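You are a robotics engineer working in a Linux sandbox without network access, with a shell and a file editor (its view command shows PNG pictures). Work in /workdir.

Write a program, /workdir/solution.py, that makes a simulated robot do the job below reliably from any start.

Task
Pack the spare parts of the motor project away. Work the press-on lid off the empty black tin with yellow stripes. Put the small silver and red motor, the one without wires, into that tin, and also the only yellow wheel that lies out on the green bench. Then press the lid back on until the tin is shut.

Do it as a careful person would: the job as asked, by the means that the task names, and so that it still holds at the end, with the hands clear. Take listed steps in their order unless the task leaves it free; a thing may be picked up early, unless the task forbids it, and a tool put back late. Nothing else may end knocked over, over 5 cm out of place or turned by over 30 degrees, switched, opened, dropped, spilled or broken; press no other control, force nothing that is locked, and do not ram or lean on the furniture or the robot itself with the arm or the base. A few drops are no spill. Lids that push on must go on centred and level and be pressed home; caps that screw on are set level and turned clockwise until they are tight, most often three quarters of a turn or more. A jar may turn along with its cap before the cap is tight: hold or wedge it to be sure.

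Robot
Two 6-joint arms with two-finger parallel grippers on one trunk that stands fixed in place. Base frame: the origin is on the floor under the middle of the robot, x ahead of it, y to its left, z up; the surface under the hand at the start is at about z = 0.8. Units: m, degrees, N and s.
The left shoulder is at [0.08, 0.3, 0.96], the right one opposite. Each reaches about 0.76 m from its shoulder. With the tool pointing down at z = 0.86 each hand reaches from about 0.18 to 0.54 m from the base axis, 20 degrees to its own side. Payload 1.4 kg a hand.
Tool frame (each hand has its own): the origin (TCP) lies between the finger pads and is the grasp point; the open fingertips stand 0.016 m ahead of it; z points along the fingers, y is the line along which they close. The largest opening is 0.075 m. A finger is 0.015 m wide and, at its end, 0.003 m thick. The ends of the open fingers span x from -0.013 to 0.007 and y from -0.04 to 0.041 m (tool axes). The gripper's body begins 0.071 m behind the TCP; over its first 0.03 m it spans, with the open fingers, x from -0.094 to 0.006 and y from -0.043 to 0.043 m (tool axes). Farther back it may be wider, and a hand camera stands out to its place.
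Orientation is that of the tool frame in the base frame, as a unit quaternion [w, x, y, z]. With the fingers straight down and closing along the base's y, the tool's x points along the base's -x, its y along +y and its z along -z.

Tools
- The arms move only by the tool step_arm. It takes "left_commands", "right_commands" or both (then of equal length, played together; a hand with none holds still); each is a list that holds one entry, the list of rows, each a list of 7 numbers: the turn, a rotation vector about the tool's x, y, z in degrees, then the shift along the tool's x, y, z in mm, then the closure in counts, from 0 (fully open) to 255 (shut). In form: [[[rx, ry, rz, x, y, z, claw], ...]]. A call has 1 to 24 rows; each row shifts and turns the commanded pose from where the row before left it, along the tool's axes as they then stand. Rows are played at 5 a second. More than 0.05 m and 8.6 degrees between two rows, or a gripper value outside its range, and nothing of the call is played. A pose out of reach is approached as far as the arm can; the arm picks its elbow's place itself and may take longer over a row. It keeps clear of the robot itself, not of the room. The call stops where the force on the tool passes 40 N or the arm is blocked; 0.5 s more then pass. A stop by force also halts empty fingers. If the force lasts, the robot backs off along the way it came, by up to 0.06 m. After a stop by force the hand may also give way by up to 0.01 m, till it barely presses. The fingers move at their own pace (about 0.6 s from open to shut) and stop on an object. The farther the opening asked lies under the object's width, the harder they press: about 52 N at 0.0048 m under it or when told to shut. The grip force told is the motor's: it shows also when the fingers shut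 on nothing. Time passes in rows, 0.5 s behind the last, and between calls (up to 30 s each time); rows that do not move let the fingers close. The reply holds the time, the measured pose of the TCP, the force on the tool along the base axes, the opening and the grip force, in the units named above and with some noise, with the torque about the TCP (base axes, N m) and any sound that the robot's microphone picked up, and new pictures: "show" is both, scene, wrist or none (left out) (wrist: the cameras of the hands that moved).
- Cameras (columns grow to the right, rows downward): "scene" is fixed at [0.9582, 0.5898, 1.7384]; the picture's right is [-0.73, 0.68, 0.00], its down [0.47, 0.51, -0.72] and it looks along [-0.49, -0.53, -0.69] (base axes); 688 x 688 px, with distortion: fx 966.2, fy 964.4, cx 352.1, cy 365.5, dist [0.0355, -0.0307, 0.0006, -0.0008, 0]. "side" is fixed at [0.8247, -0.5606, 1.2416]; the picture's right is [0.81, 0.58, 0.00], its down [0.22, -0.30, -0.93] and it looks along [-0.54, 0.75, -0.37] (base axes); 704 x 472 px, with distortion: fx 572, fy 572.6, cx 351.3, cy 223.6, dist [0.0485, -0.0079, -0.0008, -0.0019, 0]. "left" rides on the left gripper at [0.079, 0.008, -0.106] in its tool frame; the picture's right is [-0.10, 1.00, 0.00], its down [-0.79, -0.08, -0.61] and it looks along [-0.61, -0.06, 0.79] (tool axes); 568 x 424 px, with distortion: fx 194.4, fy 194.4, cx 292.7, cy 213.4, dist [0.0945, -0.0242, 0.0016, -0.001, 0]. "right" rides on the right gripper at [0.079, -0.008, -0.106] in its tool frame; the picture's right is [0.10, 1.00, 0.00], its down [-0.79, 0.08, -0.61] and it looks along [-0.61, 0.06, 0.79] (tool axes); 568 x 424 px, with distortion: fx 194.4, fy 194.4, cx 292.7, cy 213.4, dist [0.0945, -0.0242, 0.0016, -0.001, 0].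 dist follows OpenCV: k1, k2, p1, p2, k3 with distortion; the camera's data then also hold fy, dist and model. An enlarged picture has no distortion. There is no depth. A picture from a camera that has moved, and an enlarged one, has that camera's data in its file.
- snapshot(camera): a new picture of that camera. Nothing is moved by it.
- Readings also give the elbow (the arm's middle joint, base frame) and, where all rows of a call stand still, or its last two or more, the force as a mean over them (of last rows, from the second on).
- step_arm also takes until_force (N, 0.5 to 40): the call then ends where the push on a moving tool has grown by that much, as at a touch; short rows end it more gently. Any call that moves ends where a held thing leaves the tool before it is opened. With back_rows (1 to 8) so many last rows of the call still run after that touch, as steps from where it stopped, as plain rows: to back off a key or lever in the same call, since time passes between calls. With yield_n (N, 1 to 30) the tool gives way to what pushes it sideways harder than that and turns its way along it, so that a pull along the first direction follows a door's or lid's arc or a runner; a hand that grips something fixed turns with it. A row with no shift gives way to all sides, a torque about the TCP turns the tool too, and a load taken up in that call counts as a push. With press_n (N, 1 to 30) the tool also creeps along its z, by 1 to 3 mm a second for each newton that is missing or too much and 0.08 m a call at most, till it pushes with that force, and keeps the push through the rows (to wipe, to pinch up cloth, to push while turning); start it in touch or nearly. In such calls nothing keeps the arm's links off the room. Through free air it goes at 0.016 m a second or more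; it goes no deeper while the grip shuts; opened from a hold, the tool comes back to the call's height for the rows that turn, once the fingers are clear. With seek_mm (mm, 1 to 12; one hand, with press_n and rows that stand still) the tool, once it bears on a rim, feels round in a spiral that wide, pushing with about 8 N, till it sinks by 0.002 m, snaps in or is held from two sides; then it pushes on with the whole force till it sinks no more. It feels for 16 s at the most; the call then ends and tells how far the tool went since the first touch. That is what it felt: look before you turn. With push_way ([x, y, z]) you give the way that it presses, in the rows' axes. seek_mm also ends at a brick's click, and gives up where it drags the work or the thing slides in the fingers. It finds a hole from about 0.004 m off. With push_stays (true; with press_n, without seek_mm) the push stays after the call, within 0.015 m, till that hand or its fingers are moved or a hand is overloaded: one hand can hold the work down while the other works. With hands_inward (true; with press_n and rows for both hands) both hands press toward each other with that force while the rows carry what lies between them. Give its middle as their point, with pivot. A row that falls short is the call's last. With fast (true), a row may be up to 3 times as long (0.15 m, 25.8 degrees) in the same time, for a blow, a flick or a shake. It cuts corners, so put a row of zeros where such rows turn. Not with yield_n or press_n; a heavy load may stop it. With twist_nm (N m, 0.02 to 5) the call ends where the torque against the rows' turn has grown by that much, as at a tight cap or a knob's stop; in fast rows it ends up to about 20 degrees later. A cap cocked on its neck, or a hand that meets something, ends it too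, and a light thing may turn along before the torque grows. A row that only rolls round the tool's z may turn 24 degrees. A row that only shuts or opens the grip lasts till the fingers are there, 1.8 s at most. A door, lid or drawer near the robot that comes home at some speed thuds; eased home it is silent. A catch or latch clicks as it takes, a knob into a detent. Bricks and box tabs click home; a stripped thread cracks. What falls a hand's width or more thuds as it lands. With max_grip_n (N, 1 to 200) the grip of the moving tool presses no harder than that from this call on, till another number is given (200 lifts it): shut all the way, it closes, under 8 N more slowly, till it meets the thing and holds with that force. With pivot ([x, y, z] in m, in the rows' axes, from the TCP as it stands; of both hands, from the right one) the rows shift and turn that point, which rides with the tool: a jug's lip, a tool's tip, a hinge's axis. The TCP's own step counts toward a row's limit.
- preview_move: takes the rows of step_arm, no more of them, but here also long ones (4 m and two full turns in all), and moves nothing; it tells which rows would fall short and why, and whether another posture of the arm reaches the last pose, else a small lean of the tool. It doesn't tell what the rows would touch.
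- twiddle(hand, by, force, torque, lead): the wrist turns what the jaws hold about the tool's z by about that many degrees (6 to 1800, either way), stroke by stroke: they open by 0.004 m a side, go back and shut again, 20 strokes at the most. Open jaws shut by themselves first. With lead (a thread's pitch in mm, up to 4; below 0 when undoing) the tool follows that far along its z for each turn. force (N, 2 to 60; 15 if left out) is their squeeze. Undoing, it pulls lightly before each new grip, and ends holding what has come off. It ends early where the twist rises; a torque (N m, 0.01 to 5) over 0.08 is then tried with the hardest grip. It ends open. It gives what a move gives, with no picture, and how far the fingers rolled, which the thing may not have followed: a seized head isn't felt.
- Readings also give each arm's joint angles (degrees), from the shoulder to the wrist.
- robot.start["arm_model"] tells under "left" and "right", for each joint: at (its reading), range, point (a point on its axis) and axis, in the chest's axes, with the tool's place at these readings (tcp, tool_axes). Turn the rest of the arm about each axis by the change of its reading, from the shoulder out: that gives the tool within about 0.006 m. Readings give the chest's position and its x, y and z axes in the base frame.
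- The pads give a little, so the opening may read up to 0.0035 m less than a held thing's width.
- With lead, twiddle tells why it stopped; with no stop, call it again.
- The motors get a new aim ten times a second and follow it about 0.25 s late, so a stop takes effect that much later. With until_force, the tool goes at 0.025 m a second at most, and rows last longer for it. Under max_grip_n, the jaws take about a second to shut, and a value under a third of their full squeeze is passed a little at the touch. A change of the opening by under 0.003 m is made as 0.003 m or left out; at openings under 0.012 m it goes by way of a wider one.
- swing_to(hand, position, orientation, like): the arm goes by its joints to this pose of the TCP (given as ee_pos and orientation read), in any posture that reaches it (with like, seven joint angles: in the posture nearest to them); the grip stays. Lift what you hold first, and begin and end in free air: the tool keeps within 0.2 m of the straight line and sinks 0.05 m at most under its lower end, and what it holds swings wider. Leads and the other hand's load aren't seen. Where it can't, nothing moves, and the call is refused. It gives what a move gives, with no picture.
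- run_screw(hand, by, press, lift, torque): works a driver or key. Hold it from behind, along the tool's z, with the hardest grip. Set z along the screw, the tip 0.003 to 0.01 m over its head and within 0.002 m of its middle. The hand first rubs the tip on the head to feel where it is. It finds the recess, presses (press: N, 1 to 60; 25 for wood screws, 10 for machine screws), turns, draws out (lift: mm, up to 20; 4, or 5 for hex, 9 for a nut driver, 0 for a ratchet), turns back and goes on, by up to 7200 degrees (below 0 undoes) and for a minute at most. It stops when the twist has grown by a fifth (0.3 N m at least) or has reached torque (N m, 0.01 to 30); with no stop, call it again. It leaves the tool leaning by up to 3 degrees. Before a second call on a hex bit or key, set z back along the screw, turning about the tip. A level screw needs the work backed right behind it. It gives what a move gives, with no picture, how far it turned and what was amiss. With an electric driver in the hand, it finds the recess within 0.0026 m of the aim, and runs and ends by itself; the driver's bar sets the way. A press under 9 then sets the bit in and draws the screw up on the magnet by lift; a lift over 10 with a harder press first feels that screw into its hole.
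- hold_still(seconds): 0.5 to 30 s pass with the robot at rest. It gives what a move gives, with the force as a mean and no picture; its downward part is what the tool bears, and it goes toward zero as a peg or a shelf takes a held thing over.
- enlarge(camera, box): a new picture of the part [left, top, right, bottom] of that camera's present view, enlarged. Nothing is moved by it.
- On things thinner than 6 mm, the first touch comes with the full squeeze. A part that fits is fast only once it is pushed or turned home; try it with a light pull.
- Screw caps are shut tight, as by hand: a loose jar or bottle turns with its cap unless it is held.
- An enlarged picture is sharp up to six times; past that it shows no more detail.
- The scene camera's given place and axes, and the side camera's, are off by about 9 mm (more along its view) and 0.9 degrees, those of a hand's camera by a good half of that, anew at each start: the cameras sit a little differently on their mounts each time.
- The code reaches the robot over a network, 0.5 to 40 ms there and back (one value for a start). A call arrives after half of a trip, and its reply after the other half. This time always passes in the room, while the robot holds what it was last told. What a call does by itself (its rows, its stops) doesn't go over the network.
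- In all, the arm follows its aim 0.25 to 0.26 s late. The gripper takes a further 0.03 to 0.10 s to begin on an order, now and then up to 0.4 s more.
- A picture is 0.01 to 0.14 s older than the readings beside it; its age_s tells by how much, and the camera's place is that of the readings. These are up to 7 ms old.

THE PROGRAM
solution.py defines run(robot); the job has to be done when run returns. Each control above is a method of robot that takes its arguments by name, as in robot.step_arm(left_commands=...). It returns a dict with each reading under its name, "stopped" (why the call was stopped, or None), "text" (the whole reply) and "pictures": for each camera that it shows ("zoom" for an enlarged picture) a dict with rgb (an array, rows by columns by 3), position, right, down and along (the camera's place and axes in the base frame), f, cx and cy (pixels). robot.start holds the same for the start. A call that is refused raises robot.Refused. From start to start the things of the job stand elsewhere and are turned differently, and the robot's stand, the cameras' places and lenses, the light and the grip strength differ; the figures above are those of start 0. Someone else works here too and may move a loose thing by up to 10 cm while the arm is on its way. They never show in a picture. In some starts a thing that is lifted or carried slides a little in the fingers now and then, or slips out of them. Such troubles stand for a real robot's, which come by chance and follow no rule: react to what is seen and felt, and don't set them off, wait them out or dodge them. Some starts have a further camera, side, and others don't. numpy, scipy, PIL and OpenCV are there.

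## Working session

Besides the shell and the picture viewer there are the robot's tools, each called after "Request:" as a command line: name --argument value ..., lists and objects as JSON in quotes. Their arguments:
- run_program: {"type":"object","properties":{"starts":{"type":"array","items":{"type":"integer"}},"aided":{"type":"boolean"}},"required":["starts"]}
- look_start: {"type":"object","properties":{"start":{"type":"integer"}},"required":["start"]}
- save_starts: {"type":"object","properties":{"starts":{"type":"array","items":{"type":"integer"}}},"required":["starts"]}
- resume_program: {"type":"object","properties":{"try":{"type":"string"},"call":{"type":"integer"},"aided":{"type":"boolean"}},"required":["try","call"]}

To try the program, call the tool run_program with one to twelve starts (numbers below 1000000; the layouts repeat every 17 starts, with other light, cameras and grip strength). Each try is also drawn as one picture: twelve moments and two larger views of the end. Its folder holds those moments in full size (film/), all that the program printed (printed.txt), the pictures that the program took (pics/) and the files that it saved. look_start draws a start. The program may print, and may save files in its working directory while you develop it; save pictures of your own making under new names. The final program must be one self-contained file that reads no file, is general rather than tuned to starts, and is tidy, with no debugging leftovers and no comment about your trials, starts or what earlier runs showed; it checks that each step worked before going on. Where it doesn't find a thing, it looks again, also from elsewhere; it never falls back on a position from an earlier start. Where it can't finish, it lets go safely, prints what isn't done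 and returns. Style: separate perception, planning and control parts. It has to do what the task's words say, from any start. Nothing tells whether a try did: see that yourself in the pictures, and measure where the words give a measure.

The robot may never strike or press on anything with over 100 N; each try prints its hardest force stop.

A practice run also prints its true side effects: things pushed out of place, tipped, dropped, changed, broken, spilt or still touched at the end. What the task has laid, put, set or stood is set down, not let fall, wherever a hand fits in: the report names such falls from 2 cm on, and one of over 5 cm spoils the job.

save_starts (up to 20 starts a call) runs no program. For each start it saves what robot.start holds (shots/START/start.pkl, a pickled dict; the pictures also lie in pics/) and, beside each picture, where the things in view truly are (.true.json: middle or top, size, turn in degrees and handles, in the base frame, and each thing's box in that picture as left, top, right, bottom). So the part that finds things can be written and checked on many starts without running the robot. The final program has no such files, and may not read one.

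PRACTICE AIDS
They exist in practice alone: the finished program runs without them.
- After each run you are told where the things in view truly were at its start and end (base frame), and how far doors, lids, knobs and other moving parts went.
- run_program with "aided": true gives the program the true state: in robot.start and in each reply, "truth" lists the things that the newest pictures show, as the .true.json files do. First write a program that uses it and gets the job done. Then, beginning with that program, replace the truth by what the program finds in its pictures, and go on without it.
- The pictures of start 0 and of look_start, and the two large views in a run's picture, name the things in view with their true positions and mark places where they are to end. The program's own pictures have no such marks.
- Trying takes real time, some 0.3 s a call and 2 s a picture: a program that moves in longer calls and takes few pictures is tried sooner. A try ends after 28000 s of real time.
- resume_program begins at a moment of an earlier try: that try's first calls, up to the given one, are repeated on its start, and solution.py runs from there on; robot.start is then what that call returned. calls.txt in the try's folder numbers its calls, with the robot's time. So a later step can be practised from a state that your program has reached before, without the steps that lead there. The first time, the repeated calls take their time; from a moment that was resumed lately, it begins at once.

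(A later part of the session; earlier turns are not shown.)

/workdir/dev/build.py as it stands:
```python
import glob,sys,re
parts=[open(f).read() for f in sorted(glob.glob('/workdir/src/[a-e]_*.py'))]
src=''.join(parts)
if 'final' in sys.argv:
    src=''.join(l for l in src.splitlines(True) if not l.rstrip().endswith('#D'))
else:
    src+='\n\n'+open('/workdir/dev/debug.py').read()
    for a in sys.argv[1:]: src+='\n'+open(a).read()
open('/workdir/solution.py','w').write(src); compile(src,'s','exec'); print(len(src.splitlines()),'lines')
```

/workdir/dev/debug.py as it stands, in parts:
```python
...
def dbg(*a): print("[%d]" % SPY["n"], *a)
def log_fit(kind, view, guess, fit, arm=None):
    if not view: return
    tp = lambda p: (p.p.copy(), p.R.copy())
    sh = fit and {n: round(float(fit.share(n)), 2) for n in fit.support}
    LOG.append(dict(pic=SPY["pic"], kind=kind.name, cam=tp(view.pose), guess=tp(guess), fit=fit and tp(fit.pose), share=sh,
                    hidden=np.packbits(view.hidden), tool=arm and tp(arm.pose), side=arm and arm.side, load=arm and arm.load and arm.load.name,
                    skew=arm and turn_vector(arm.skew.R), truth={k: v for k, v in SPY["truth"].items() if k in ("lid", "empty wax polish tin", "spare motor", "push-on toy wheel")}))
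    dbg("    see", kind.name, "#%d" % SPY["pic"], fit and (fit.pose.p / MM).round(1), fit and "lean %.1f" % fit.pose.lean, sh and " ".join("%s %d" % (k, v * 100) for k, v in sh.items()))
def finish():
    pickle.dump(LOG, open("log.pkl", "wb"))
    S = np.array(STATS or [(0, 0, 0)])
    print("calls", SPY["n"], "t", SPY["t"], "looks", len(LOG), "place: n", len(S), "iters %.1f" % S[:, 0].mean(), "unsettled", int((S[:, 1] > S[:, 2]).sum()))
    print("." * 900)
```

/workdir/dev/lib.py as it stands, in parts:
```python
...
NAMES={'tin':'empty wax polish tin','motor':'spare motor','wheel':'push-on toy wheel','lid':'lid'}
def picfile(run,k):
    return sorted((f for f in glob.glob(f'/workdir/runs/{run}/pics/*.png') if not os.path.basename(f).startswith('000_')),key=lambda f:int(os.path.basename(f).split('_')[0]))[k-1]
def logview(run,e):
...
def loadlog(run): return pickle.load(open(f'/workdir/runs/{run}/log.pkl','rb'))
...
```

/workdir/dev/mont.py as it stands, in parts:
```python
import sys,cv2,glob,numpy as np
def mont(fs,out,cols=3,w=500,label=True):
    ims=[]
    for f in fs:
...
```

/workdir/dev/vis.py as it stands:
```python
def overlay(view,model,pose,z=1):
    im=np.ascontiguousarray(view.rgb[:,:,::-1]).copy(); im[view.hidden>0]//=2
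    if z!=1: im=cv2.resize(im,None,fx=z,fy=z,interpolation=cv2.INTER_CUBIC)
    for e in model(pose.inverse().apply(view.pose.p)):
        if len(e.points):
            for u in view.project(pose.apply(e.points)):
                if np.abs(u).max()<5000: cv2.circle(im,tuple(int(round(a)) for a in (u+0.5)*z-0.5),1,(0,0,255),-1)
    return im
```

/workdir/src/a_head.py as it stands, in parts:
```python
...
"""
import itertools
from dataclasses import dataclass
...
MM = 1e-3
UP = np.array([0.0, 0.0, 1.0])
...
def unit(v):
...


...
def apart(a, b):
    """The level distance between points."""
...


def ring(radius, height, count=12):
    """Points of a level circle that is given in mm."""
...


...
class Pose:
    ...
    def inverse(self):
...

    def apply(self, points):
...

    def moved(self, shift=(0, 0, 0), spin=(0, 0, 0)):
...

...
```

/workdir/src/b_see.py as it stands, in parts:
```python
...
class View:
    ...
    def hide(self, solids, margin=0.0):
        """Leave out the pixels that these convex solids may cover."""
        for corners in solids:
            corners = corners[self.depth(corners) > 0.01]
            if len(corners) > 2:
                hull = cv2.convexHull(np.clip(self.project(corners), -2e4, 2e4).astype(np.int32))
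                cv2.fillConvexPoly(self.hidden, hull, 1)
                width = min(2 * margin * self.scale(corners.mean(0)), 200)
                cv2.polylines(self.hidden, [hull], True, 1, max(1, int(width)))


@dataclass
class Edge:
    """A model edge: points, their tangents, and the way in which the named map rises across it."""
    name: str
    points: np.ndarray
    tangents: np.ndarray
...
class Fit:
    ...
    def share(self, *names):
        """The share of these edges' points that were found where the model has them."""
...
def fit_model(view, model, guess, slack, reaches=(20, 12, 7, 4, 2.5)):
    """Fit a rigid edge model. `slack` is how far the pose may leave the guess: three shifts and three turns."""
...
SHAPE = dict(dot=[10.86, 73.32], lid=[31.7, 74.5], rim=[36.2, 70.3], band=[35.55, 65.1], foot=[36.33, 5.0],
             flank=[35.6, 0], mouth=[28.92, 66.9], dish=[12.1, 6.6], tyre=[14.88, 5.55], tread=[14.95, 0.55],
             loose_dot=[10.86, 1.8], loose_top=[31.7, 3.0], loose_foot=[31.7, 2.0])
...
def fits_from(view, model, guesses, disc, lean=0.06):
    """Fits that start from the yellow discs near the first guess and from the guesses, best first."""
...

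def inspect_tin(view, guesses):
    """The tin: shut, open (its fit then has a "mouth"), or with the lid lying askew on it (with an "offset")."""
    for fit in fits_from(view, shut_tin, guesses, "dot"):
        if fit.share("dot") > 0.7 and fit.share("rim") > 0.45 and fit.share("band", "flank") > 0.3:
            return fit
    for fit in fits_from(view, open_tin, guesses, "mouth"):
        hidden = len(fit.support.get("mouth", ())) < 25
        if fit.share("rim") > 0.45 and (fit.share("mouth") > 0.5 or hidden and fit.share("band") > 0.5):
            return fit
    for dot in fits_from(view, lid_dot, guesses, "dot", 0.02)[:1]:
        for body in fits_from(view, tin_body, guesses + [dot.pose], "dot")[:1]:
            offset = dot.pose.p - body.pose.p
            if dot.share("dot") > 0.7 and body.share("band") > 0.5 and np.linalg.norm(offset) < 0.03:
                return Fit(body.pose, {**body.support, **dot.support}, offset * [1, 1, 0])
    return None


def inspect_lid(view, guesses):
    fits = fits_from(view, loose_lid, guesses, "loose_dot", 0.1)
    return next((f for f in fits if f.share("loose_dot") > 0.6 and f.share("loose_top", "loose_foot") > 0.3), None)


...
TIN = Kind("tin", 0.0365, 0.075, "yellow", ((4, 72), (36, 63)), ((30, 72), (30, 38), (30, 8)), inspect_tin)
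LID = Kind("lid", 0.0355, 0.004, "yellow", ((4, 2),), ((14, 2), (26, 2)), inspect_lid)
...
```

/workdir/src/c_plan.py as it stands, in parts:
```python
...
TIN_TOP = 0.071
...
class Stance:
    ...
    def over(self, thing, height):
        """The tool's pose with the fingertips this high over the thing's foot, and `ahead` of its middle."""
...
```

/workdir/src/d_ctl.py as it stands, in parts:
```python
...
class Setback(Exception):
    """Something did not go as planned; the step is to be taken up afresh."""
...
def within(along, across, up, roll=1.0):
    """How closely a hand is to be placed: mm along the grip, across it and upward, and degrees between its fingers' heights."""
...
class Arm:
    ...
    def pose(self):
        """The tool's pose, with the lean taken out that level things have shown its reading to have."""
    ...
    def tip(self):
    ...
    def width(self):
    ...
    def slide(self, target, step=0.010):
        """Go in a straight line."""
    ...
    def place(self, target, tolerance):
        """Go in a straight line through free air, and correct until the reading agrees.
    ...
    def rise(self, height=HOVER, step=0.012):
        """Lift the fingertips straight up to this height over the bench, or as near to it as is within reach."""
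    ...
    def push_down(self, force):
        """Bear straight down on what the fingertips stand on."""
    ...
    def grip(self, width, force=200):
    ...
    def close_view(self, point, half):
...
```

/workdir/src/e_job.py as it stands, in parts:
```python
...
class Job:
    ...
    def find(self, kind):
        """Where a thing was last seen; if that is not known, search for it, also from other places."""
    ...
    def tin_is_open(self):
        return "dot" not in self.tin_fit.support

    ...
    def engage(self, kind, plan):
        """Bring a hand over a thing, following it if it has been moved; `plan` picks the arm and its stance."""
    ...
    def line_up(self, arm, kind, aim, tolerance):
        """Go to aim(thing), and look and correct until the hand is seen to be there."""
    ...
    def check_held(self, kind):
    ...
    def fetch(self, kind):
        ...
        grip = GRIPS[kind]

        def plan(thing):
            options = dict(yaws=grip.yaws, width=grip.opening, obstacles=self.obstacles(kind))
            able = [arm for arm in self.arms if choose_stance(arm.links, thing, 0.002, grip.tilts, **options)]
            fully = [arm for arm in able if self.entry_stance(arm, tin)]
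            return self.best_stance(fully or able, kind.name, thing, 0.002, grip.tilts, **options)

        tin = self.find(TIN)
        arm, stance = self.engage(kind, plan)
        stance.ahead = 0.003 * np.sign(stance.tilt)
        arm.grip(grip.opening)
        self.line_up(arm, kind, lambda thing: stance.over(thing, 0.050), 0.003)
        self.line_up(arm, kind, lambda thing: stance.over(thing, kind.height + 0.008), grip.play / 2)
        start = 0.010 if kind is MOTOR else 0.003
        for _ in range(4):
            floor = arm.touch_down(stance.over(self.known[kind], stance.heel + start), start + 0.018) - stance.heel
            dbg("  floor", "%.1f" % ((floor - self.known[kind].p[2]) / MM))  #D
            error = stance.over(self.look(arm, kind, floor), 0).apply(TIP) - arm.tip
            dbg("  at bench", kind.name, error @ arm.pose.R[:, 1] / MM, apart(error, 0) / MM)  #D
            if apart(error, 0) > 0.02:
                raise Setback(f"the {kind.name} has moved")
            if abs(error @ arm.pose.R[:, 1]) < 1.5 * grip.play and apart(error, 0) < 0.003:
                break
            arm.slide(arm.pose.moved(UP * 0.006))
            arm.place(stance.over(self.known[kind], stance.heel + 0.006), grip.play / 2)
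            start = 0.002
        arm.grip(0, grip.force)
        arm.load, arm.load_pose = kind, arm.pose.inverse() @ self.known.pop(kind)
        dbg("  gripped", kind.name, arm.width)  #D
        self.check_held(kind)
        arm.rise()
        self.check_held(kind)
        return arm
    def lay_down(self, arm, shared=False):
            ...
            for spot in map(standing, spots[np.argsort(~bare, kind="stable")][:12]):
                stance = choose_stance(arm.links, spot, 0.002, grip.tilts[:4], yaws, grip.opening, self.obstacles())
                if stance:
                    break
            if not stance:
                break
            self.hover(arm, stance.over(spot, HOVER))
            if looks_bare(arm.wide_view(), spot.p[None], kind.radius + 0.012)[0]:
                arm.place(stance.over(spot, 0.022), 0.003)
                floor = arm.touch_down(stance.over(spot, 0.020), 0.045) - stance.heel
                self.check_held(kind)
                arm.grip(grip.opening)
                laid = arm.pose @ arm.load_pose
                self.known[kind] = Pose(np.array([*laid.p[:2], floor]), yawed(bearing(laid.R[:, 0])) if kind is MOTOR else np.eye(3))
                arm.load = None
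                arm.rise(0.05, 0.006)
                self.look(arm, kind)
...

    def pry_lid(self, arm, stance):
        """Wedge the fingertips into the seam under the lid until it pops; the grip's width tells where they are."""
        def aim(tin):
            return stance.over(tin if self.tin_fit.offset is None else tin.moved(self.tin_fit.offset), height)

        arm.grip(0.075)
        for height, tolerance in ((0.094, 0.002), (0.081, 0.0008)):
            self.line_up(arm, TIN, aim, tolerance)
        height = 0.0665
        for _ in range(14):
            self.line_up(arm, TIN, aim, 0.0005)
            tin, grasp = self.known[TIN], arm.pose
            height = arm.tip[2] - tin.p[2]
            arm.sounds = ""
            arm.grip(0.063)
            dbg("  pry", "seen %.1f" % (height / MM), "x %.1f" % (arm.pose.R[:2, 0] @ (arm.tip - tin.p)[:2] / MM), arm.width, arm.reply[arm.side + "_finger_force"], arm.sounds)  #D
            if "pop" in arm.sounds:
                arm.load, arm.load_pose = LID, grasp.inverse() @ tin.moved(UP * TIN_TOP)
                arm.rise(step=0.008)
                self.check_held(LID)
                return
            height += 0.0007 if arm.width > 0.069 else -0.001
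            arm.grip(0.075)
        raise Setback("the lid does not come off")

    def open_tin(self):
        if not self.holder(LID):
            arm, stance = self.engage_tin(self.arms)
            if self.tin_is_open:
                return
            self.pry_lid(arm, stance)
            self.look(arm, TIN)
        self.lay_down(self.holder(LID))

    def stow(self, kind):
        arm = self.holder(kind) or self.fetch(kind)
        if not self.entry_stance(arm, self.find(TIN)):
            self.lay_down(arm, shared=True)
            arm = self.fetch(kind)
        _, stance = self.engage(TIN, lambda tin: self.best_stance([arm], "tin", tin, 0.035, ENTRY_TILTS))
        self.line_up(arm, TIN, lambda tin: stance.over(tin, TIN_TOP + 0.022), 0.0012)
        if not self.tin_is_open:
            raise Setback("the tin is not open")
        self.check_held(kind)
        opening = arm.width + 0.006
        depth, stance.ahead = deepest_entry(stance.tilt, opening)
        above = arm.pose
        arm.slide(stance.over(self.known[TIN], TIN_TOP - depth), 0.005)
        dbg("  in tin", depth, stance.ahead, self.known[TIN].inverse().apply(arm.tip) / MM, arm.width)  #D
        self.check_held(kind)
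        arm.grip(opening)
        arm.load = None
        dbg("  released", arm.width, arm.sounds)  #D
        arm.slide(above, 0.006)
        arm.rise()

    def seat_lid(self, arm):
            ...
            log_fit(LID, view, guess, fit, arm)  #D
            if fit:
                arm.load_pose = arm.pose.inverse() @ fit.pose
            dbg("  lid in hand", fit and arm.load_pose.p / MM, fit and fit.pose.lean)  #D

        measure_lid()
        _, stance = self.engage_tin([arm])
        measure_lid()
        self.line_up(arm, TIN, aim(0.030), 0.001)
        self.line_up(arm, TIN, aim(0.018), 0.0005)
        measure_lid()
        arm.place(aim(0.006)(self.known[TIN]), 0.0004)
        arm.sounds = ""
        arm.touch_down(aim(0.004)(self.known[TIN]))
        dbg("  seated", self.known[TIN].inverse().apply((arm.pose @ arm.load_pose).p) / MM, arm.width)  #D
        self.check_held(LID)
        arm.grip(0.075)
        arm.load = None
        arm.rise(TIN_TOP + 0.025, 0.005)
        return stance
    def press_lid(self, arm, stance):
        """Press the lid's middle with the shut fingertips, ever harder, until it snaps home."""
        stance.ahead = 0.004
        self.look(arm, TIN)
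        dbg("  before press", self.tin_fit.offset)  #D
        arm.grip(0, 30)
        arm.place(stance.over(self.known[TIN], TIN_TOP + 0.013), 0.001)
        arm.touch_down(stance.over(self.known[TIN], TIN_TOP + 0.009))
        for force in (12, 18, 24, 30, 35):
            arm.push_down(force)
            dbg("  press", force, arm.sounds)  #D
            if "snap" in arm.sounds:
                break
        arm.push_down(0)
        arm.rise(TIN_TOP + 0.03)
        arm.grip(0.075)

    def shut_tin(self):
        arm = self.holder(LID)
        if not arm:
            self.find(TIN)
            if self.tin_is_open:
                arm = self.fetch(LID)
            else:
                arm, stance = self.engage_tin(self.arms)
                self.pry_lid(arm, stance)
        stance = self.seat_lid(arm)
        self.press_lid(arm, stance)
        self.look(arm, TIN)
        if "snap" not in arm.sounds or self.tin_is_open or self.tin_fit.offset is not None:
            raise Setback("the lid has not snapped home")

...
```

Request:
run_program --starts '[0,1,2,3]' --aided true

```text
start 0: the program crashed; ended at 111 s after 128 calls; force stops 0; side effects: tin wax/cap is still touched; picture: runs/029_start0/film.png
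truly, at the start (base frame, m): empty wax polish tin middle [0.455, 0.015, 0.835], turned -75.0 degrees; spare motor middle [0.515, -0.152, 0.808], turned -90.0 degrees; push-on toy wheel middle [0.524, 0.12, 0.803], turned -104.0 degrees; lolly stick middle [0.603, 0.425, 0.801], turned -92.0 degrees; white motor lead middle [0.664, -0.252, 0.809]; wood offcut middle [0.63, -0.44, 0.805], turned -75.0 degrees; lolly stick middle [0.625, 0.44, 0.801], turned -87.0 degrees; lid middle [0.455, 0.015, 0.873], turned -75.0 degrees; wired motor middle [0.675, -0.223, 0.808], turned 90.0 degrees; blue motor lead middle [0.683, -0.256, 0.809]; hot glue stick middle [0.679, 0.381, 0.803], turned -171.0 degrees; hot glue stick middle [0.696, 0.365, 0.803], turned 177.0 degrees; sawn pine block middle [0.7, -0.385, 0.81], turned 5.0 degrees; wood offcut middle [0.615, -0.53, 0.805], turned -35.0 degrees; hot glue stick middle [0.717, 0.37, 0.803], turned 4.0 degrees; ringed propeller middle [0.669, -0.083, 0.816], turned -90.0 degrees
truly, at the end (base frame, m): empty wax polish tin middle [0.451, 0.017, 0.835], turned -75.0 degrees; spare motor middle [0.515, -0.152, 0.808], turned -90.0 degrees; push-on toy wheel middle [0.524, 0.12, 0.803], turned -104.0 degrees; lid middle [0.454, 0.013, 0.873], turned -75.0 degrees; toy phone bottle middle [0.668, -0.003, 0.81], turned 87.0 degrees; stalked bottle cap middle [0.671, -0.064, 0.81], turned 89.0 degrees; ringed propeller middle [0.669, -0.083, 0.816], turned -90.0 degrees; notched wooden stick middle [0.748, -0.001, 0.809], turned -90.0 degrees; wired motor middle [0.675, -0.223, 0.808], turned 90.0 degrees; wood offcut middle [0.63, -0.44, 0.805], turned -75.0 degrees; wood offcut middle [0.615, -0.53, 0.805], turned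 -35.0 degrees; blue motor lead middle [0.683, -0.256, 0.809]; sawn pine block middle [0.7, -0.385, 0.81], turned 5.0 degrees; hot glue stick middle [0.696, 0.365, 0.803], turned 177.0 degrees; hot glue stick middle [0.679, 0.381, 0.803], turned -171.0 degrees; black push-in terminal middle [0.757, -0.291, 0.809], turned to 0.0 degrees (shut 0.0, open 90.0)
truly, parts that move: pinwheel pin turns from 0 (shut) to 360 (open) degrees: 0 at the start, 0 to 0 on the way, 0 at the end; black push-in terminal turns from 0 (shut) to 90 (open) degrees: 0 at the start, 0 to 0 on the way, 0 at the end
d=0.0, merit=np.float64(44.497641389900025)) [0.46 0.01 0.8 ]
[9]     see tin #5 [445.3  21.3 799.6] lean 3.5 rim 99 band 100 foot 88 flank 82 lid 0 dot 100
[11]     see tin #6 [454.3  23.7 799.5] lean 0.1 rim 99 band 100 foot 93 flank 91 lid 100 dot 100
[11]   line_up tin h 96.0 err [ 0.2  1.1 -2. ] [-0.3  0.4 -0.3]
[16]     see tin #7 [454.2  23.6 799.7] lean 0.1 rim 99 band 100 foot 93 flank 89 lid 100 dot 100
[16]   line_up tin h 80.1 err [-0.4 -1.1  0.9] [-0.   0.1 -0.1]
[22]     see tin #8 [454.1  23.7 799.1] lean 0.0 rim 92 band 100 foot 90 flank 88 lid 100 dot 100
[22]   line_up tin h 68.6 err [ 0.2 -0.5 -0.6] [ 0.1 -0.  -0. ]
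TRY 68.0 eff 68.63 roll 0.13 | w12 70.6  | up 1.6 70.6  | full 70.2 F 50  | open 
[52]     see tin #9 [453.3  23.3 799.1] lean 0.0 rim 95 band 100 foot 93 flank 92 lid 100 dot 100
[52]   line_up tin h 69.0 err [-0.5 -0.4 -0.5] [-0.1 -0.6  0. ]
TRY 68.5 eff 68.79 roll -0.13 | w12 70.6  | up 1.9 70.6  | full 70.2 F 51  | open 
[80]     see tin #10 [452.5  23.3 799.2] lean 0.1 rim 98 band 100 foot 90 flank 85 lid 100 dot 100
[80]   line_up tin h 69.1 err [-0.9 -0.1 -0.1] [-0.1  0.7  0.1]
TRY 69.0 eff 68.73 roll -0.14 | w12 70.6  | up 0.5 70.6  | full 70.2 F 50  | open 
[103]     see tin #11 [451.6  23.3 799. ] lean 0.1 rim 95 band 100 foot 90 flank 92 lid 100 dot 100
[103]   line_up tin h 69.7 err [-0.8 -0.1 -0.2] [0.1 0.6 0.2]
[114]     see tin #13 [450.5  24.9 799.6] lean 0.1 rim 68 band 100 foot 93 flank 89 dot 100
[123]     touch z [ 1.3 -0.4 -3.3 -5.5 -5.9 -6. ] xy [ 0.5 -0.5] [ 1.3 -0.9] eased [ 1.  -0.6 -5.3]
Traceback (most recent call last):
  File "solution.py", line 1436, in run
    arm.push_down(force)
    ~~~~~~~~~~~~~^^^^^^^
  File "solution.py", line 902, in push_down
    self._follow([self.joints] * 5, [force * 0.6, force * 0.8, force, force, force])
    ~~~~~~~~~~~~^^^^^^^^^^^^^^^^^^^^^^^^^^^^^^^^^^^^^^^^^^^^^^^^^^^^^^^^^^^^^^^^^^^^
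  File "solution.py", line 833, in _follow
    self._send(rows)
    ~~~~~~~~~~^^^^^^
  File "solution.py", line 824, in _send
    raise Setback(f"the {self.side} arm was stopped: {self.reply['stopped']}")
<run_path>.Setback: the left arm was stopped: stopped in row 6 (left hand): the arm was blocked (hand on something outside); the commanded pose is now the measured one

start 1: the program ran to its end; ended at 178 s after 213 calls; force stops 0; side effects: none; picture: runs/029_start1/film.png
truly, at the start (base frame, m): empty wax polish tin middle [0.416, -0.048, 0.835], turned 78.0 degrees; spare motor middle [0.515, -0.102, 0.808], turned -90.0 degrees; push-on toy wheel middle [0.561, 0.326, 0.803], turned 132.0 degrees; lid middle [0.416, -0.048, 0.873], turned 78.0 degrees; wood offcut middle [0.63, -0.39, 0.805], turned -75.0 degrees; lolly stick middle [0.603, 0.475, 0.801], turned -92.0 degrees; white motor lead middle [0.664, -0.202, 0.809]; wood offcut middle [0.615, -0.48, 0.805], turned -35.0 degrees; blue motor lead middle [0.683, -0.206, 0.809]; lolly stick middle [0.625, 0.49, 0.801], turned -87.0 degrees; sawn pine block middle [0.7, -0.335, 0.81], turned 5.0 degrees; wired motor middle [0.675, -0.173, 0.808], turned 90.0 degrees; hot glue stick middle [0.679, 0.431, 0.803], turned -171.0 degrees; hot glue stick middle [0.696, 0.415, 0.803], turned 177.0 degrees; hot glue stick middle [0.717, 0.42, 0.803], turned 4.0 degrees; red push-in terminal middle [0.757, -0.259, 0.809], turned to 0.0 degrees (shut 0.0, open 90.0)
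truly, at the end (base frame, m): empty wax polish tin middle [0.413, -0.05, 0.835], turned 74.0 degrees; spare motor middle [0.515, -0.102, 0.808], turned -90.0 degrees; push-on toy wheel middle [0.561, 0.326, 0.803], turned 132.0 degrees; lid middle [0.418, -0.048, 0.873], turned 74.0 degrees; ringed propeller middle [0.669, -0.033, 0.816], turned -90.0 degrees; stalked bottle cap middle [0.671, -0.014, 0.81], turned 89.0 degrees; toy phone bottle middle [0.668, 0.047, 0.81], turned 87.0 degrees; wired motor middle [0.675, -0.173, 0.808], turned 90.0 degrees; white motor lead middle [0.664, -0.202, 0.809]; white motor lead end middle [0.652, -0.229, 0.801], turned 26.0 degrees; lolly stick middle [0.603, 0.475, 0.801], turned -92.0 degrees; blue motor lead middle [0.683, -0.206, 0.809]; lolly stick middle [0.625, 0.49, 0.801], turned -87.0 degrees; notched wooden stick middle [0.748, 0.049, 0.809], turned -90.0 degrees; hot glue stick middle [0.679, 0.431, 0.803], turned -171.0 degrees; hot glue stick middle [0.696, 0.415, 0.803], turned 177.0 degrees
truly, parts that move: red push-in terminal turns from 0 (shut) to 90 (open) degrees: 0 at the start, 0 to 0 on the way, 0 at the end; black push-in terminal turns from 0 (shut) to 90 (open) degrees: 0 at the start, 0 to 0 on the way, 0 at the end
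.1 804. ] lean 0.0 rim 82 band 100 foot 100 flank 60 lid 100 dot 100
[88]   line_up tin h 69.3 err [ 0.1 -1.1 -0.3] [-0.   0.5  0. ]
TRY 69.0 eff 69.31 roll -0.04 | w12 70.5  | up 0.2 70.5  | full 70.0 F 51  | open 
[109]     see tin #13 [414.6 -49.8 803.4] lean 0.1 rim 87 band 100 foot 100 flank 41 lid 100 dot 100
[109]   line_up tin h 69.9 err [-3.2  0.7 -0.4] [-0.2  0.4 -0.1]
[117]     see tin #14 [413.9 -48.6 804. ] lean 0.1 rim 83 band 100 foot 98 flank 50 lid 100 dot 100
[117]   line_up tin h 69.1 err [-0.2  0.9  0.4] [0.1 0.5 0.1]
TRY 69.5 eff 69.06 roll 0.06 | w12 70.5  | up 0.6 70.5  | full 70.0 F 51  | open 
[142]     see tin #15 [413.8 -49.3 803.8] lean 0.0 rim 82 band 100 foot 100 flank 57 lid 100 dot 100
[142]   line_up tin h 69.9 err [-0.2 -0.8  0.1] [ 0.1  0.4 -0.1]
TRY 70.0 eff 69.85 roll 0.06 | w12 70.5  | up -0.5 70.5  | full 70.0 F 51  | open 
[173]     see tin #16 [416.4 -48.7 803.9] lean 0.0 rim 81 band 100 foot 98 flank 56 lid 100 dot 100
[173]   line_up tin h 69.7 err [ 2.6 -1.2  0.8] [-0.1  0.1 -0.2]
[178]     see tin #17 [416.3 -48.9 803.6] lean 0.0 rim 86 band 100 foot 95 flank 50 lid 100 dot 100
[178]   line_up tin h 71.0 err [-0.2  0.3 -0.5] [ 0.1  0.7 -0.1]
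[193]     see tin #19 [418.1 -46.6 806.6] lean 3.7 rim 67 band 100 foot 60 flank 17 dot 100
[204]     touch z [ 0.9 -0.1 -2.8 -5.4 -8.  -8.  -8.3] xy [-0.  -0.3] [0.7 0.2] eased [ 0.7  0.3 -7.3]
TRY 70.5 eff 70.92 roll 0.13 | w12 70.5  | up 1.0 69.0  | full 68.3 F 50 pop | lift (82, 35) pop | open pop off [ 0. -0. -0.] | press 34 
calls 213 t 178.2 looks 14 place: n 19 iters 6.5 unsettled 3
....................................................................................................................................................................................................................................................................................................................................................................................................................................................................................................................................................................................................................................................................................................................................................................................................................................................................................................................................

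start 2: the program ran to its end; ended at 51 s after 51 calls; force stops 0; side effects: none; picture: runs/029_start2/film.png
truly, at the start (base frame, m): empty wax polish tin middle [0.468, 0.175, 0.835], turned -108.0 degrees; spare motor middle [0.465, -0.102, 0.808], turned -90.0 degrees; push-on toy wheel middle [0.386, 0.205, 0.803], turned -153.0 degrees; lid middle [0.468, 0.175, 0.873], turned -108.0 degrees; red spare motor shaft middle [0.465, -0.121, 0.807], turned to 0.0 degrees (shut 0.0, open 360.0); white motor lead middle [0.614, -0.202, 0.809]; lolly stick middle [0.553, 0.475, 0.801], turned -92.0 degrees; blue motor lead middle [0.633, -0.206, 0.809]; sawn pine block middle [0.65, -0.335, 0.81], turned 5.0 degrees; wired motor middle [0.625, -0.173, 0.808], turned 90.0 degrees; lolly stick middle [0.575, 0.49, 0.801], turned -87.0 degrees; hot glue stick middle [0.629, 0.431, 0.803], turned -171.0 degrees; red push-in terminal middle [0.707, -0.259, 0.809], turned to 0.0 degrees (shut 0.0, open 90.0); black push-in terminal middle [0.707, -0.241, 0.809], turned to 0.0 degrees (shut 0.0, open 90.0); battery box switch middle [0.726, -0.25, 0.83], slid to -0.0 (shut 0.0, open 0.008); toy phone bottle middle [0.618, 0.047, 0.81], turned 87.0 degrees
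truly, at the end (base frame, m): empty wax polish tin middle [0.466, 0.176, 0.835], turned -108.0 degrees; spare motor middle [0.465, -0.102, 0.808], turned -90.0 degrees; push-on toy wheel middle [0.386, 0.205, 0.803], turned -153.0 degrees; lid middle [0.472, 0.174, 0.873], turned -108.0 degrees; toy phone bottle middle [0.618, 0.047, 0.81], turned 87.0 degrees; stalked bottle cap middle [0.621, -0.014, 0.81], turned 89.0 degrees; ringed propeller middle [0.619, -0.033, 0.816], turned -90.0 degrees; pinwheel pin middle [0.619, -0.033, 0.816], turned to 0.0 degrees (shut 0.0, open 360.0); notched wooden stick middle [0.698, 0.049, 0.809], turned -90.0 degrees; wood offcut middle [0.58, -0.39, 0.805], turned -75.0 degrees; wood offcut middle [0.565, -0.48, 0.805], turned -35.0 degrees; red spare motor shaft middle [0.465, -0.121, 0.807], turned to 0.0 degrees (shut 0.0, open 360.0); hot glue stick middle [0.646, 0.415, 0.803], turned 177.0 degrees; hot glue stick middle [0.629, 0.431, 0.803], turned -171.0 degrees; lolly stick middle [0.553, 0.475, 0.801], turned -92.0 degrees; hot glue stick middle [0.667, 0.42, 0.803], turned 4.0 degrees
truly, parts that move: red spare motor shaft turns from 0 (shut) to 360 (open) degrees: 0 at the start, 0 to 0 on the way, 0 at the end; red push-in terminal turns from 0 (shut) to 90 (open) degrees: 0 at the start, 0 to 0 on the way, 0 at the end; black push-in terminal turns from 0 (shut) to 90 (open) degrees: 0 at the start, 0 to 0 on the way, 0 at the end; battery box switch slides from 0 (shut) to 8 (open) mm: -0 at the start, -0 to -0 on the way, -0 at the end; pinwheel pin turns from 0 (shut) to 360 (open) degrees: 0 at the start, 0 to 0 on the way, 0 at the end
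[4] engage tin left Stance(yaw=-20, tilt=20, ahead=0.0, merit=np.float64(45.99604949743497)) [0.47 0.17 0.8 ]
[9]     see tin #5 [466.6 167.2 804.9] lean 2.8 rim 92 band 100 foot 85 flank 56 dot 100
[11]     see tin #6 [465.9 175.2 804.5] lean 0.2 rim 93 band 100 foot 74 flank 56 lid 100 dot 100
[11]   line_up tin h 92.1 err [0.1 2.2 1.9] [-0.4 -0.3  0.2]
[14]     see tin #7 [465.9 175.6 803.6] lean 0.1 rim 94 band 100 foot 83 flank 59 lid 67 dot 100
[14]   line_up tin h 81.6 err [ 0.6 -0.1 -0.6] [-0.2  0.2 -0.1]
[16]     see tin #8 [466.4 176.  802.9] lean 0.1 rim 91 band 100 foot 85 flank 59 lid 46 dot 100
[16]   line_up tin h 68.6 err [ 0.3 -0.1 -0.6] [-0.2  0.1 -0.1]
[30]     see tin #10 [465.1 176.2 804.7] lean 0.1 rim 63 band 100 foot 86 flank 61 dot 100
[42]     touch z [ 2.4 -0.1 -3.1 -6.  -7.  -7.3] xy [ 2.3 -0. ] [ 2.6 -0.1] eased [ 2.4 -0.9 -6. ]
TRY 68.0 eff 68.70 roll -0.19 | w12 70.7  | up 1.6 69.8  | full 69.2 F 47 pop | lift (80, 35) pop | open pop off [ 0. -0. -0.] | press 34 
calls 51 t 50.8 looks 5 place: n 5 iters 1.8 unsettled 0
....................................................................................................................................................................................................................................................................................................................................................................................................................................................................................................................................................................................................................................................................................................................................................................................................................................................................................................................................

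start 3: the program ran to its end; ended at 138 s after 158 calls; force stops 0; side effects: none; picture: runs/029_start3/film.png
truly, at the start (base frame, m): empty wax polish tin middle [0.398, 0.161, 0.835], turned 42.0 degrees; spare motor middle [0.415, -0.102, 0.808], turned -90.0 degrees; push-on toy wheel middle [0.464, 0.305, 0.803], turned -139.0 degrees; lid middle [0.398, 0.161, 0.873], turned 42.0 degrees; wood offcut middle [0.53, -0.39, 0.805], turned -75.0 degrees; white motor lead middle [0.564, -0.202, 0.809]; sawn pine block middle [0.6, -0.335, 0.81], turned 5.0 degrees; lolly stick middle [0.503, 0.475, 0.801], turned -92.0 degrees; blue motor lead middle [0.583, -0.206, 0.809]; wood offcut middle [0.515, -0.48, 0.805], turned -35.0 degrees; wired motor middle [0.575, -0.173, 0.808], turned 90.0 degrees; hot glue stick middle [0.579, 0.431, 0.803], turned -171.0 degrees; lolly stick middle [0.525, 0.49, 0.801], turned -87.0 degrees; hot glue stick middle [0.596, 0.415, 0.803], turned 177.0 degrees; hot glue stick middle [0.617, 0.42, 0.803], turned 4.0 degrees; red push-in terminal middle [0.657, -0.259, 0.809], turned to 0.0 degrees (shut 0.0, open 90.0)
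truly, at the end (base frame, m): empty wax polish tin middle [0.399, 0.164, 0.835], turned 39.0 degrees; spare motor middle [0.415, -0.102, 0.808], turned -90.0 degrees; push-on toy wheel middle [0.464, 0.305, 0.803], turned -139.0 degrees; lid middle [0.405, 0.162, 0.873], turned 39.0 degrees; toy phone bottle middle [0.568, 0.047, 0.81], turned 87.0 degrees; wood offcut middle [0.53, -0.39, 0.805], turned -75.0 degrees; wood offcut middle [0.515, -0.48, 0.805], turned -35.0 degrees; stalked bottle cap middle [0.571, -0.014, 0.81], turned 89.0 degrees; ringed propeller middle [0.569, -0.033, 0.816], turned -90.0 degrees; pinwheel pin middle [0.569, -0.033, 0.816], turned to 0.0 degrees (shut 0.0, open 360.0); notched wooden stick middle [0.648, 0.049, 0.809], turned -90.0 degrees; sawn pine block middle [0.6, -0.335, 0.81], turned 5.0 degrees; blue motor lead middle [0.583, -0.206, 0.809]; sanding block middle [0.56, -0.58, 0.815], turned -10.0 degrees; hot glue stick middle [0.596, 0.415, 0.803], turned 177.0 degrees; hot glue stick middle [0.579, 0.431, 0.803], turned -171.0 degrees
truly, parts that move: red push-in terminal turns from 0 (shut) to 90 (open) degrees: 0 at the start, 0 to 0 on the way, 0 at the end; pinwheel pin turns from 0 (shut) to 360 (open) degrees: 0 at the start, 0 to 0 on the way, 0 at the end
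tin #10 [399.6 159.7 802.4] lean 0.0 rim 92 band 93 foot 98 flank 100 lid 45 dot 100
[58]   line_up tin h 69.2 err [-0.5  0.1 -0.7] [-0.1 -0.4  0.1]
[62]     see tin #11 [399.7 159.9 802.6] lean 0.1 rim 95 band 93 foot 93 flank 100 lid 48 dot 100
[62]   line_up tin h 68.1 err [0.1 0.  0.4] [-0.  -0.6  0.1]
TRY 68.5 eff 68.14 roll -0.01 | w12 70.4  | up 0.9 70.4  | full 70.1 F 52  | open 
[84]     see tin #12 [400.  160.7 802.8] lean 0.1 rim 89 band 97 foot 86 flank 100 lid 69 dot 100
[84]   line_up tin h 68.8 err [0.6 0.4 0.2] [-0.   0.7 -0.1]
TRY 69.0 eff 69.04 roll -0.02 | w12 70.4  | up -0.1 70.4  | full 70.1 F 52  | open 
[110]     see tin #13 [401.4 160.3 802.6] lean 0.1 rim 91 band 100 foot 98 flank 100 lid 55 dot 100
[110]   line_up tin h 69.5 err [ 1.7  0.  -0. ] [-0.   0.7  0.2]
[113]     see tin #14 [401.6 160.4 802.4] lean 0.0 rim 91 band 100 foot 86 flank 100 lid 52 dot 100
[113]   line_up tin h 69.9 err [-0.2 -0.  -0.4] [-0.1  0.7  0.2]
TRY 69.5 eff 69.80 roll -0.08 | w12 70.4  | up -0.2 70.4  | full 70.1 F 52  | open 
[129]     see tin #15 [401.6 160.1 802.5] lean 0.1 rim 88 band 100 foot 88 flank 98 lid 55 dot 100
[129]   line_up tin h 69.8 err [ 0.8 -0.1  0.2] [-0.1  0.3  0.1]
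[140]     see tin #17 [397.7 162.5 803.6] lean 0.1 rim 66 band 100 foot 95 flank 96 dot 100
[149]     touch z [ 0.  -2.4 -5.1 -5.8 -6.2] xy [-0.3 -0.1] [-0.1  0.2] eased [ 0.1  0.3 -5.5]
TRY 70.0 eff 70.06 roll -0.09 | w12 70.4  | up 2.1 69.1  | full 68.5 F 31 pop | lift (85, 35) pop | open pop off [ 0. -0. -0.] | press 34 
calls 158 t 138.1 looks 12 place: n 16 iters 5.1 unsettled 2
....................................................................................................................................................................................................................................................................................................................................................................................................................................................................................................................................................................................................................................................................................................................................................................................................................................................................................................................................
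```

```bash
cd /workdir; sed -i 's/"." \* 900/"." * 1600/' dev/debug.py; grep -h "TRY" runs/029_start[13]/printed.txt | cut -c1-150; cd dev; python3 - <<'E'
from lib import *
ims=[cv2.imread(picfile('029_start1',k)) for k in (17,18,19)]+[cv2.imread(picfile('029_start3',k)) for k in (15,16,17)]
mont(ims,'/tmp/a.png',3,500)
E
```

```text
TRY 68.0 eff 68.09 roll 0.09 | w12 70.5  | up 0.6 70.5  | full 70.0 F 51  | open 
TRY 68.5 eff 68.60 roll 0.10 | w12 70.5  | up 2.6 70.5  | full 70.0 F 51  | open 
TRY 69.0 eff 69.31 roll -0.04 | w12 70.5  | up 0.2 70.5  | full 70.0 F 51  | open 
TRY 69.5 eff 69.06 roll 0.06 | w12 70.5  | up 0.6 70.5  | full 70.0 F 51  | open 
TRY 70.0 eff 69.85 roll 0.06 | w12 70.5  | up -0.5 70.5  | full 70.0 F 51  | open 
TRY 70.5 eff 70.92 roll 0.13 | w12 70.5  | up 1.0 69.0  | full 68.3 F 50 pop | lift (82, 35) pop | open pop off [ 0. -0. -0.] | press 34 
TRY 68.0 eff 68.17 roll -0.29 | w12 70.7  | up -0.6 70.4  | full 70.1 F 52  | open 
TRY 68.5 eff 68.14 roll -0.01 | w12 70.4  | up 0.9 70.4  | full 70.1 F 52  | open 
TRY 69.0 eff 69.04 roll -0.02 | w12 70.4  | up -0.1 70.4  | full 70.1 F 52  | open 
TRY 69.5 eff 69.80 roll -0.08 | w12 70.4  | up -0.2 70.4  | full 70.1 F 52  | open 
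TRY 70.0 eff 70.06 roll -0.09 | w12 70.4  | up 2.1 69.1  | full 68.5 F 31 pop | lift (85, 35) pop | open pop off [ 0. -0. -0.] | press 34 
```

View /tmp/a.png

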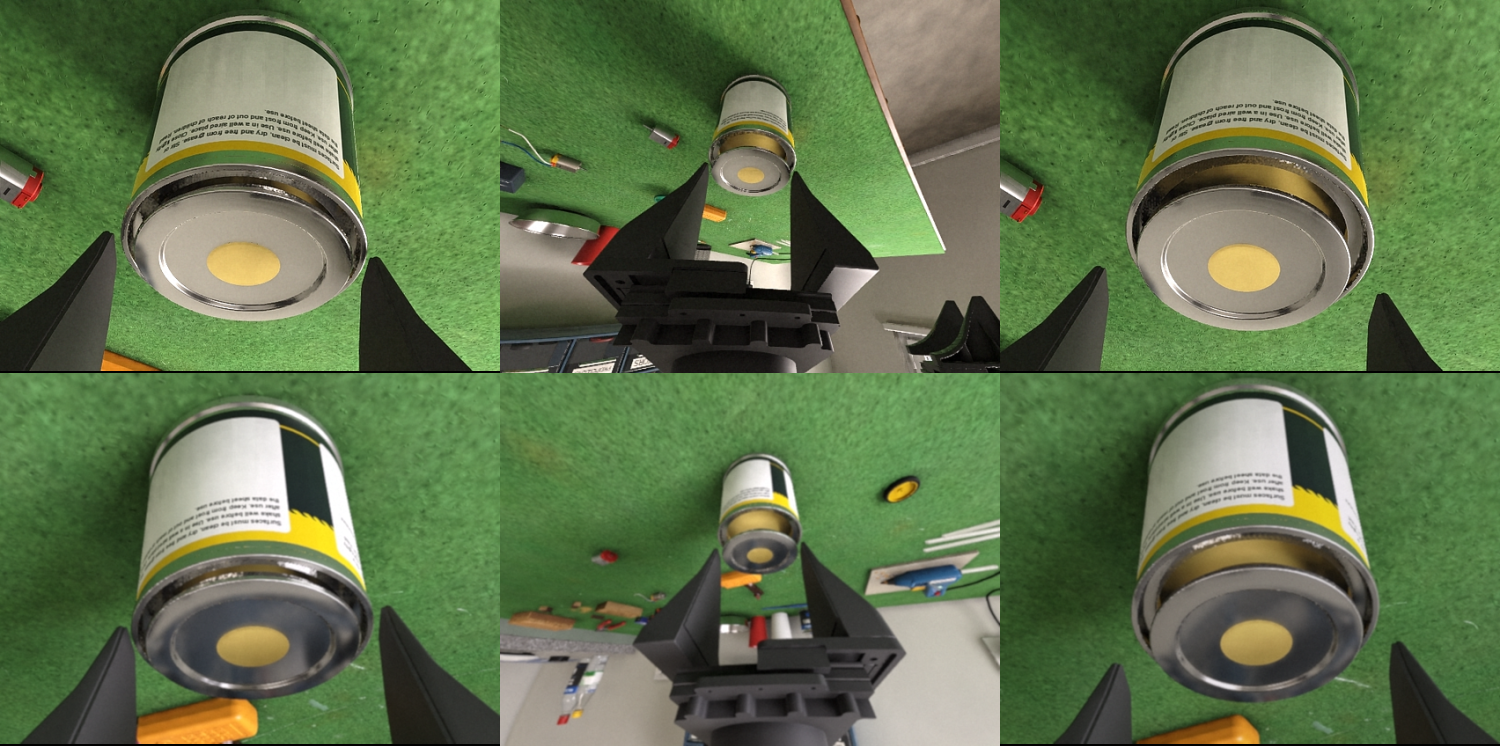

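```bash
cd /workdir/dev; cat > t_off.py <<'E'
from lib import *
ims=[]
for s in range(4):
    run=f'029_start{s}'; L=loadlog(run) if s else None
    if L is None: continue
    for e in L[-3:]:
        v=logview(run,e); g=Pose(*e['fit']); T=e['truth']; true=(np.array(T['lid']['centre'])-T[NAMES['tin']]['centre'])/MM
        body=fit_model(v,tin_body,g,[0.015]*3+[0.06,0.06,1e-4])
        dot=fits_from(v,lid_dot,[body.pose],'dot',0.02)[0]
        d=dot.pose.apply(UP*SHAPE['dot'][1]*MM); w=d-v.pose.p
        pl=v.pose.p+w*(body.pose.p[2]+SHAPE['dot'][1]*MM-v.pose.p[2])/w[2]
        print(s,e['pic'],'true',true,'3d',(dot.pose.p-body.pose.p)/MM,'plane',(pl-body.pose.apply(UP*SHAPE['dot'][1]*MM))/MM,'el %.0f'%np.degrees(np.arcsin(-unit(w)[2])),{k:round(body.share(k),2) for k in body.support})
E
python3 t_off.py | sed 's/np.float64//g'
```

```text
1 16 true [ 0.  0. 38.] 3d [ 0.467  0.393 -0.633] plane [-0.079 -0.1    0.   ] el 35 {'rim': (0.55), 'band': (1.0), 'foot': (1.0), 'flank': (0.58)}
1 17 true [ 0.  0. 38.] 3d [ 0.414  0.299 -0.482] plane [ 0.01  -0.076  0.   ] el 36 {'rim': (0.62), 'band': (1.0), 'foot': (0.9), 'flank': (0.5)}
1 19 true [ 5.  2. 38.] 3d [ 5.881  3.439 -4.619] plane [2.557 0.447 0.155] el 41 {'rim': (0.67), 'band': (1.0), 'foot': (0.55), 'flank': (0.14)}
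2 7 true [ 0.  0. 38.] 3d [ 0.238 -0.282 -0.281] plane [-0.078 -0.017  0.   ] el 41 {'rim': (0.87), 'band': (1.0), 'foot': (0.88), 'flank': (0.61)}
2 8 true [ 0.  0. 38.] 3d [ 0.024 -0.173 -0.083] plane [-0.15   0.003  0.001] el 36 {'rim': (0.76), 'band': (1.0), 'foot': (0.88), 'flank': (0.59)}
2 10 true [ 5. -2. 38.] 3d [ 4.996 -1.329 -0.759] plane [ 4.004 -0.856  0.   ] el 39 {'rim': (0.63), 'band': (1.0), 'foot': (0.86), 'flank': (0.61)}
3 14 true [ 0.  0. 38.] 3d [ 0.161 -0.272 -0.274] plane [-0.263  0.002  0.001] el 33 {'rim': (0.62), 'band': (0.93), 'foot': (0.9), 'flank': (1.0)}
3 15 true [ 0.  0. 38.] 3d [ 0.221 -0.293 -0.418] plane [-0.384  0.059  0.001] el 34 {'rim': (0.57), 'band': (0.93), 'foot': (0.9), 'flank': (1.0)}
3 17 true [ 5. -2. 38.] 3d [ 4.897 -2.04  -0.169] plane [ 4.58  -1.951  0.   ] el 39 {'rim': (0.66), 'band': (1.0), 'foot': (0.88), 'flank': (0.96)}
```

```bash
cd /workdir; python3 - <<'E'
def sub(f,a,b,n=1):
    s=open(f).read(); assert s.count(a)>=1,(f,a); open(f,'w').write(s.replace(a,b,n))
def between(f,a,b,new):
    s=open(f).read(); i=s.index(a); j=s.index(b,i); open(f,'w').write(s[:i]+new+s[j:])
B='src/b_see.py'; D='src/d_ctl.py'; J='src/e_job.py'
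between(B,'def inspect_tin(','def inspect_lid(','''def lid_on_tin(view, guesses):
    """The tin and a lid that lies on it, each fitted by itself; the fit's `offset` is the lid's from its home."""
    for dot in fits_from(view, lid_dot, guesses, "dot", 0.02)[:1]:
        if dot.share("dot") > 0.7:
            beside = view.without(dot.pose.apply(np.vstack([ring(32.5, z, 24) for z in (71.5, 75)])))
            fits = [fit_model(beside, tin_body, guess, [0.015] * 3 + [0.03, 0.03, 1e-4]) for guess in guesses + [dot.pose]]
            body = max(fits, key=lambda f: f.quality)
            offset = dot.pose.p - body.pose.p
            if body.share("band") > 0.5 and body.share("rim", "foot") > 0.4 and apart(offset, 0) < 0.036 and abs(offset[2]) < 0.008:
                return Fit(body.pose, {**body.support, **dot.support}, offset)
    return None


def inspect_tin(view, guesses):
    """The tin; its fit has an `offset` if the lid is on it, and none if it is open."""
    for fit in fits_from(view, shut_tin, guesses, "dot"):
        if fit.share("dot") > 0.7 and fit.share("rim") > 0.45 and fit.share("band", "flank") > 0.3:
            parts = lid_on_tin(view, [fit.pose])
            if parts and np.linalg.norm(parts.offset) > 0.001:
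                return parts
            return Fit(fit.pose, fit.support, parts.offset if parts else np.zeros(3))
    for fit in fits_from(view, open_tin, guesses, "mouth"):
        hidden = len(fit.support.get("mouth", ())) < 25
        if fit.share("rim") > 0.45 and (fit.share("mouth") > 0.5 or hidden and fit.share("band") > 0.5):
            return fit
    return lid_on_tin(view, guesses)


''')
sub(B,'''                cv2.polylines(self.hidden, [hull], True, 1, max(1, int(width)))
''','''                cv2.polylines(self.hidden, [hull], True, 1, max(1, int(width)))

    def without(self, solid):
        other = copy.copy(self)
        other.hidden = self.hidden.copy()
        other.hide([solid])
        return other
''')
sub('src/a_head.py','import itertools','import copy\nimport itertools')
sub(J,'return "dot" not in self.tin_fit.support','return self.tin_fit.offset is None')
sub(J,'stance.over(thing, 0.050), 0.003)','stance.over(thing, 0.050), within(3, 3, 4))')
sub(J,'kind.height + 0.008), grip.play / 2)','kind.height + 0.008), close)')
sub(J,'stance.heel + 0.006), grip.play / 2)','stance.heel + 0.006), close)')
sub(J,'        tin = self.find(TIN)\n        arm, stance = self.engage(kind, plan)','        tin, close = self.find(TIN), within(1.2, grip.play / 2 / MM, 2, 0.4)\n        arm, stance = self.engage(kind, plan)')
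sub(J,'stance.over(spot, 0.022), 0.003)','stance.over(spot, 0.022), within(3, 3, 3))')
sub(J,'TIN_TOP + 0.022), 0.0012)','TIN_TOP + 0.022), within(1.2, 1.2, 2))')
sub(J,'aim(0.030), 0.001)','aim(0.030), within(1.5, 1.5, 3))')
sub(J,'aim(0.018), 0.0005)','aim(0.012), within(0.6, 0.6, 1.5, 0.5))')
sub(J,'aim(0.006)(self.known[TIN]), 0.0004)','aim(0.005)(self.known[TIN]), within(0.4, 0.4, 1, 0.5))')
sub(J,'TIN_TOP + 0.013), 0.001)','TIN_TOP + 0.013), within(1, 1, 2))')
sub(J,' or self.tin_fit.offset is not None:',' or np.linalg.norm(self.tin_fit.offset) > 0.0025:')
sub(J,'dbg("  before press", self.tin_fit.offset)','dbg("  before press", self.tin_fit.offset is not None and self.tin_fit.offset / MM)')
between(J,'    def pry_lid(','    def open_tin(','''    def carries_tin(self, arm, tin, grasp):
        """Whether the tin has come up with its lid since the hand stood at `grasp`."""
        carried = arm.pose @ grasp.inverse() @ tin
        view = arm.close_view(carried.p + TIN.middle, TIN.bound + 0.012)
        fit = lid_on_tin(view, [carried])
        log_fit(TIN, view, carried, fit, arm)  #D
        return fit is not None and fit.pose.p[2] > tin.p[2] + 0.006

    def pry_lid(self, arm, stance):
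        """Wedge the fingertips into the seam under the lid, feeling upward for it by the grip's width."""
        def aim(tin):
            return stance.over(tin if self.tin_is_open else tin.moved(self.tin_fit.offset * [1, 1, 0]), height)

        arm.grip(0.075)
        for height, tolerance in ((0.094, within(2, 2, 3)), (0.081, within(1, 0.7, 1.5, 0.5))):
            self.line_up(arm, TIN, aim, tolerance)
        height = 0.0684
        for _ in range(14):
            self.line_up(arm, TIN, aim, within(0.8, 0.8, 0.3, 0.3))
            tin, grasp, arm.sounds = self.known[TIN], arm.pose, ""
            arm.grip(0.063, 12)
            s = "h %.1f seen %.1f w12 %.1f" % (height / MM, (arm.tip[2] - tin.p[2]) / MM, arm.width / MM)  #D
            if arm.width > 0.066:
                arm.slide(grasp.moved(UP * 0.008), 0.004)
                s += " up %.1f" % (arm.width / MM)  #D
                arm.grip(0.063)
            dbg("  pry", s, "full %.1f" % (arm.width / MM), arm.sounds)  #D
            in_seam = arm.width < 0.0696 or "pop" in arm.sounds
            if in_seam and arm.width > 0.066:
                arm.load, arm.load_pose = LID, grasp.inverse() @ tin.moved(UP * TIN_TOP)
                arm.slide(grasp.moved(UP * 0.024), 0.004)
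                self.check_held(LID)
                if not self.carries_tin(arm, tin, grasp):
                    arm.rise()
                    self.check_held(LID)
                    return
                arm.load = None
                arm.place(grasp.moved(UP * 0.002), within(1, 1, 1.5))
            arm.slide(grasp, 0.004)
            arm.grip(0.075)
            height += -0.0009 if in_seam else 0.0006
        raise Setback("the lid does not come off")

''')
sub(J,'''        for force in (12, 18, 24, 30, 35):
            arm.push_down(force)
            dbg("  press", force, arm.sounds)  #D
            if "snap" in arm.sounds:
                break
''','''        for force in (12, 18, 24, 30, 34):
            arm.push_down(force)
            dbg("  press", force, arm.sounds)  #D
            if "snap" in arm.sounds:
                break
''')
E
python3 dev/build.py
```

```text
1439 lines
```

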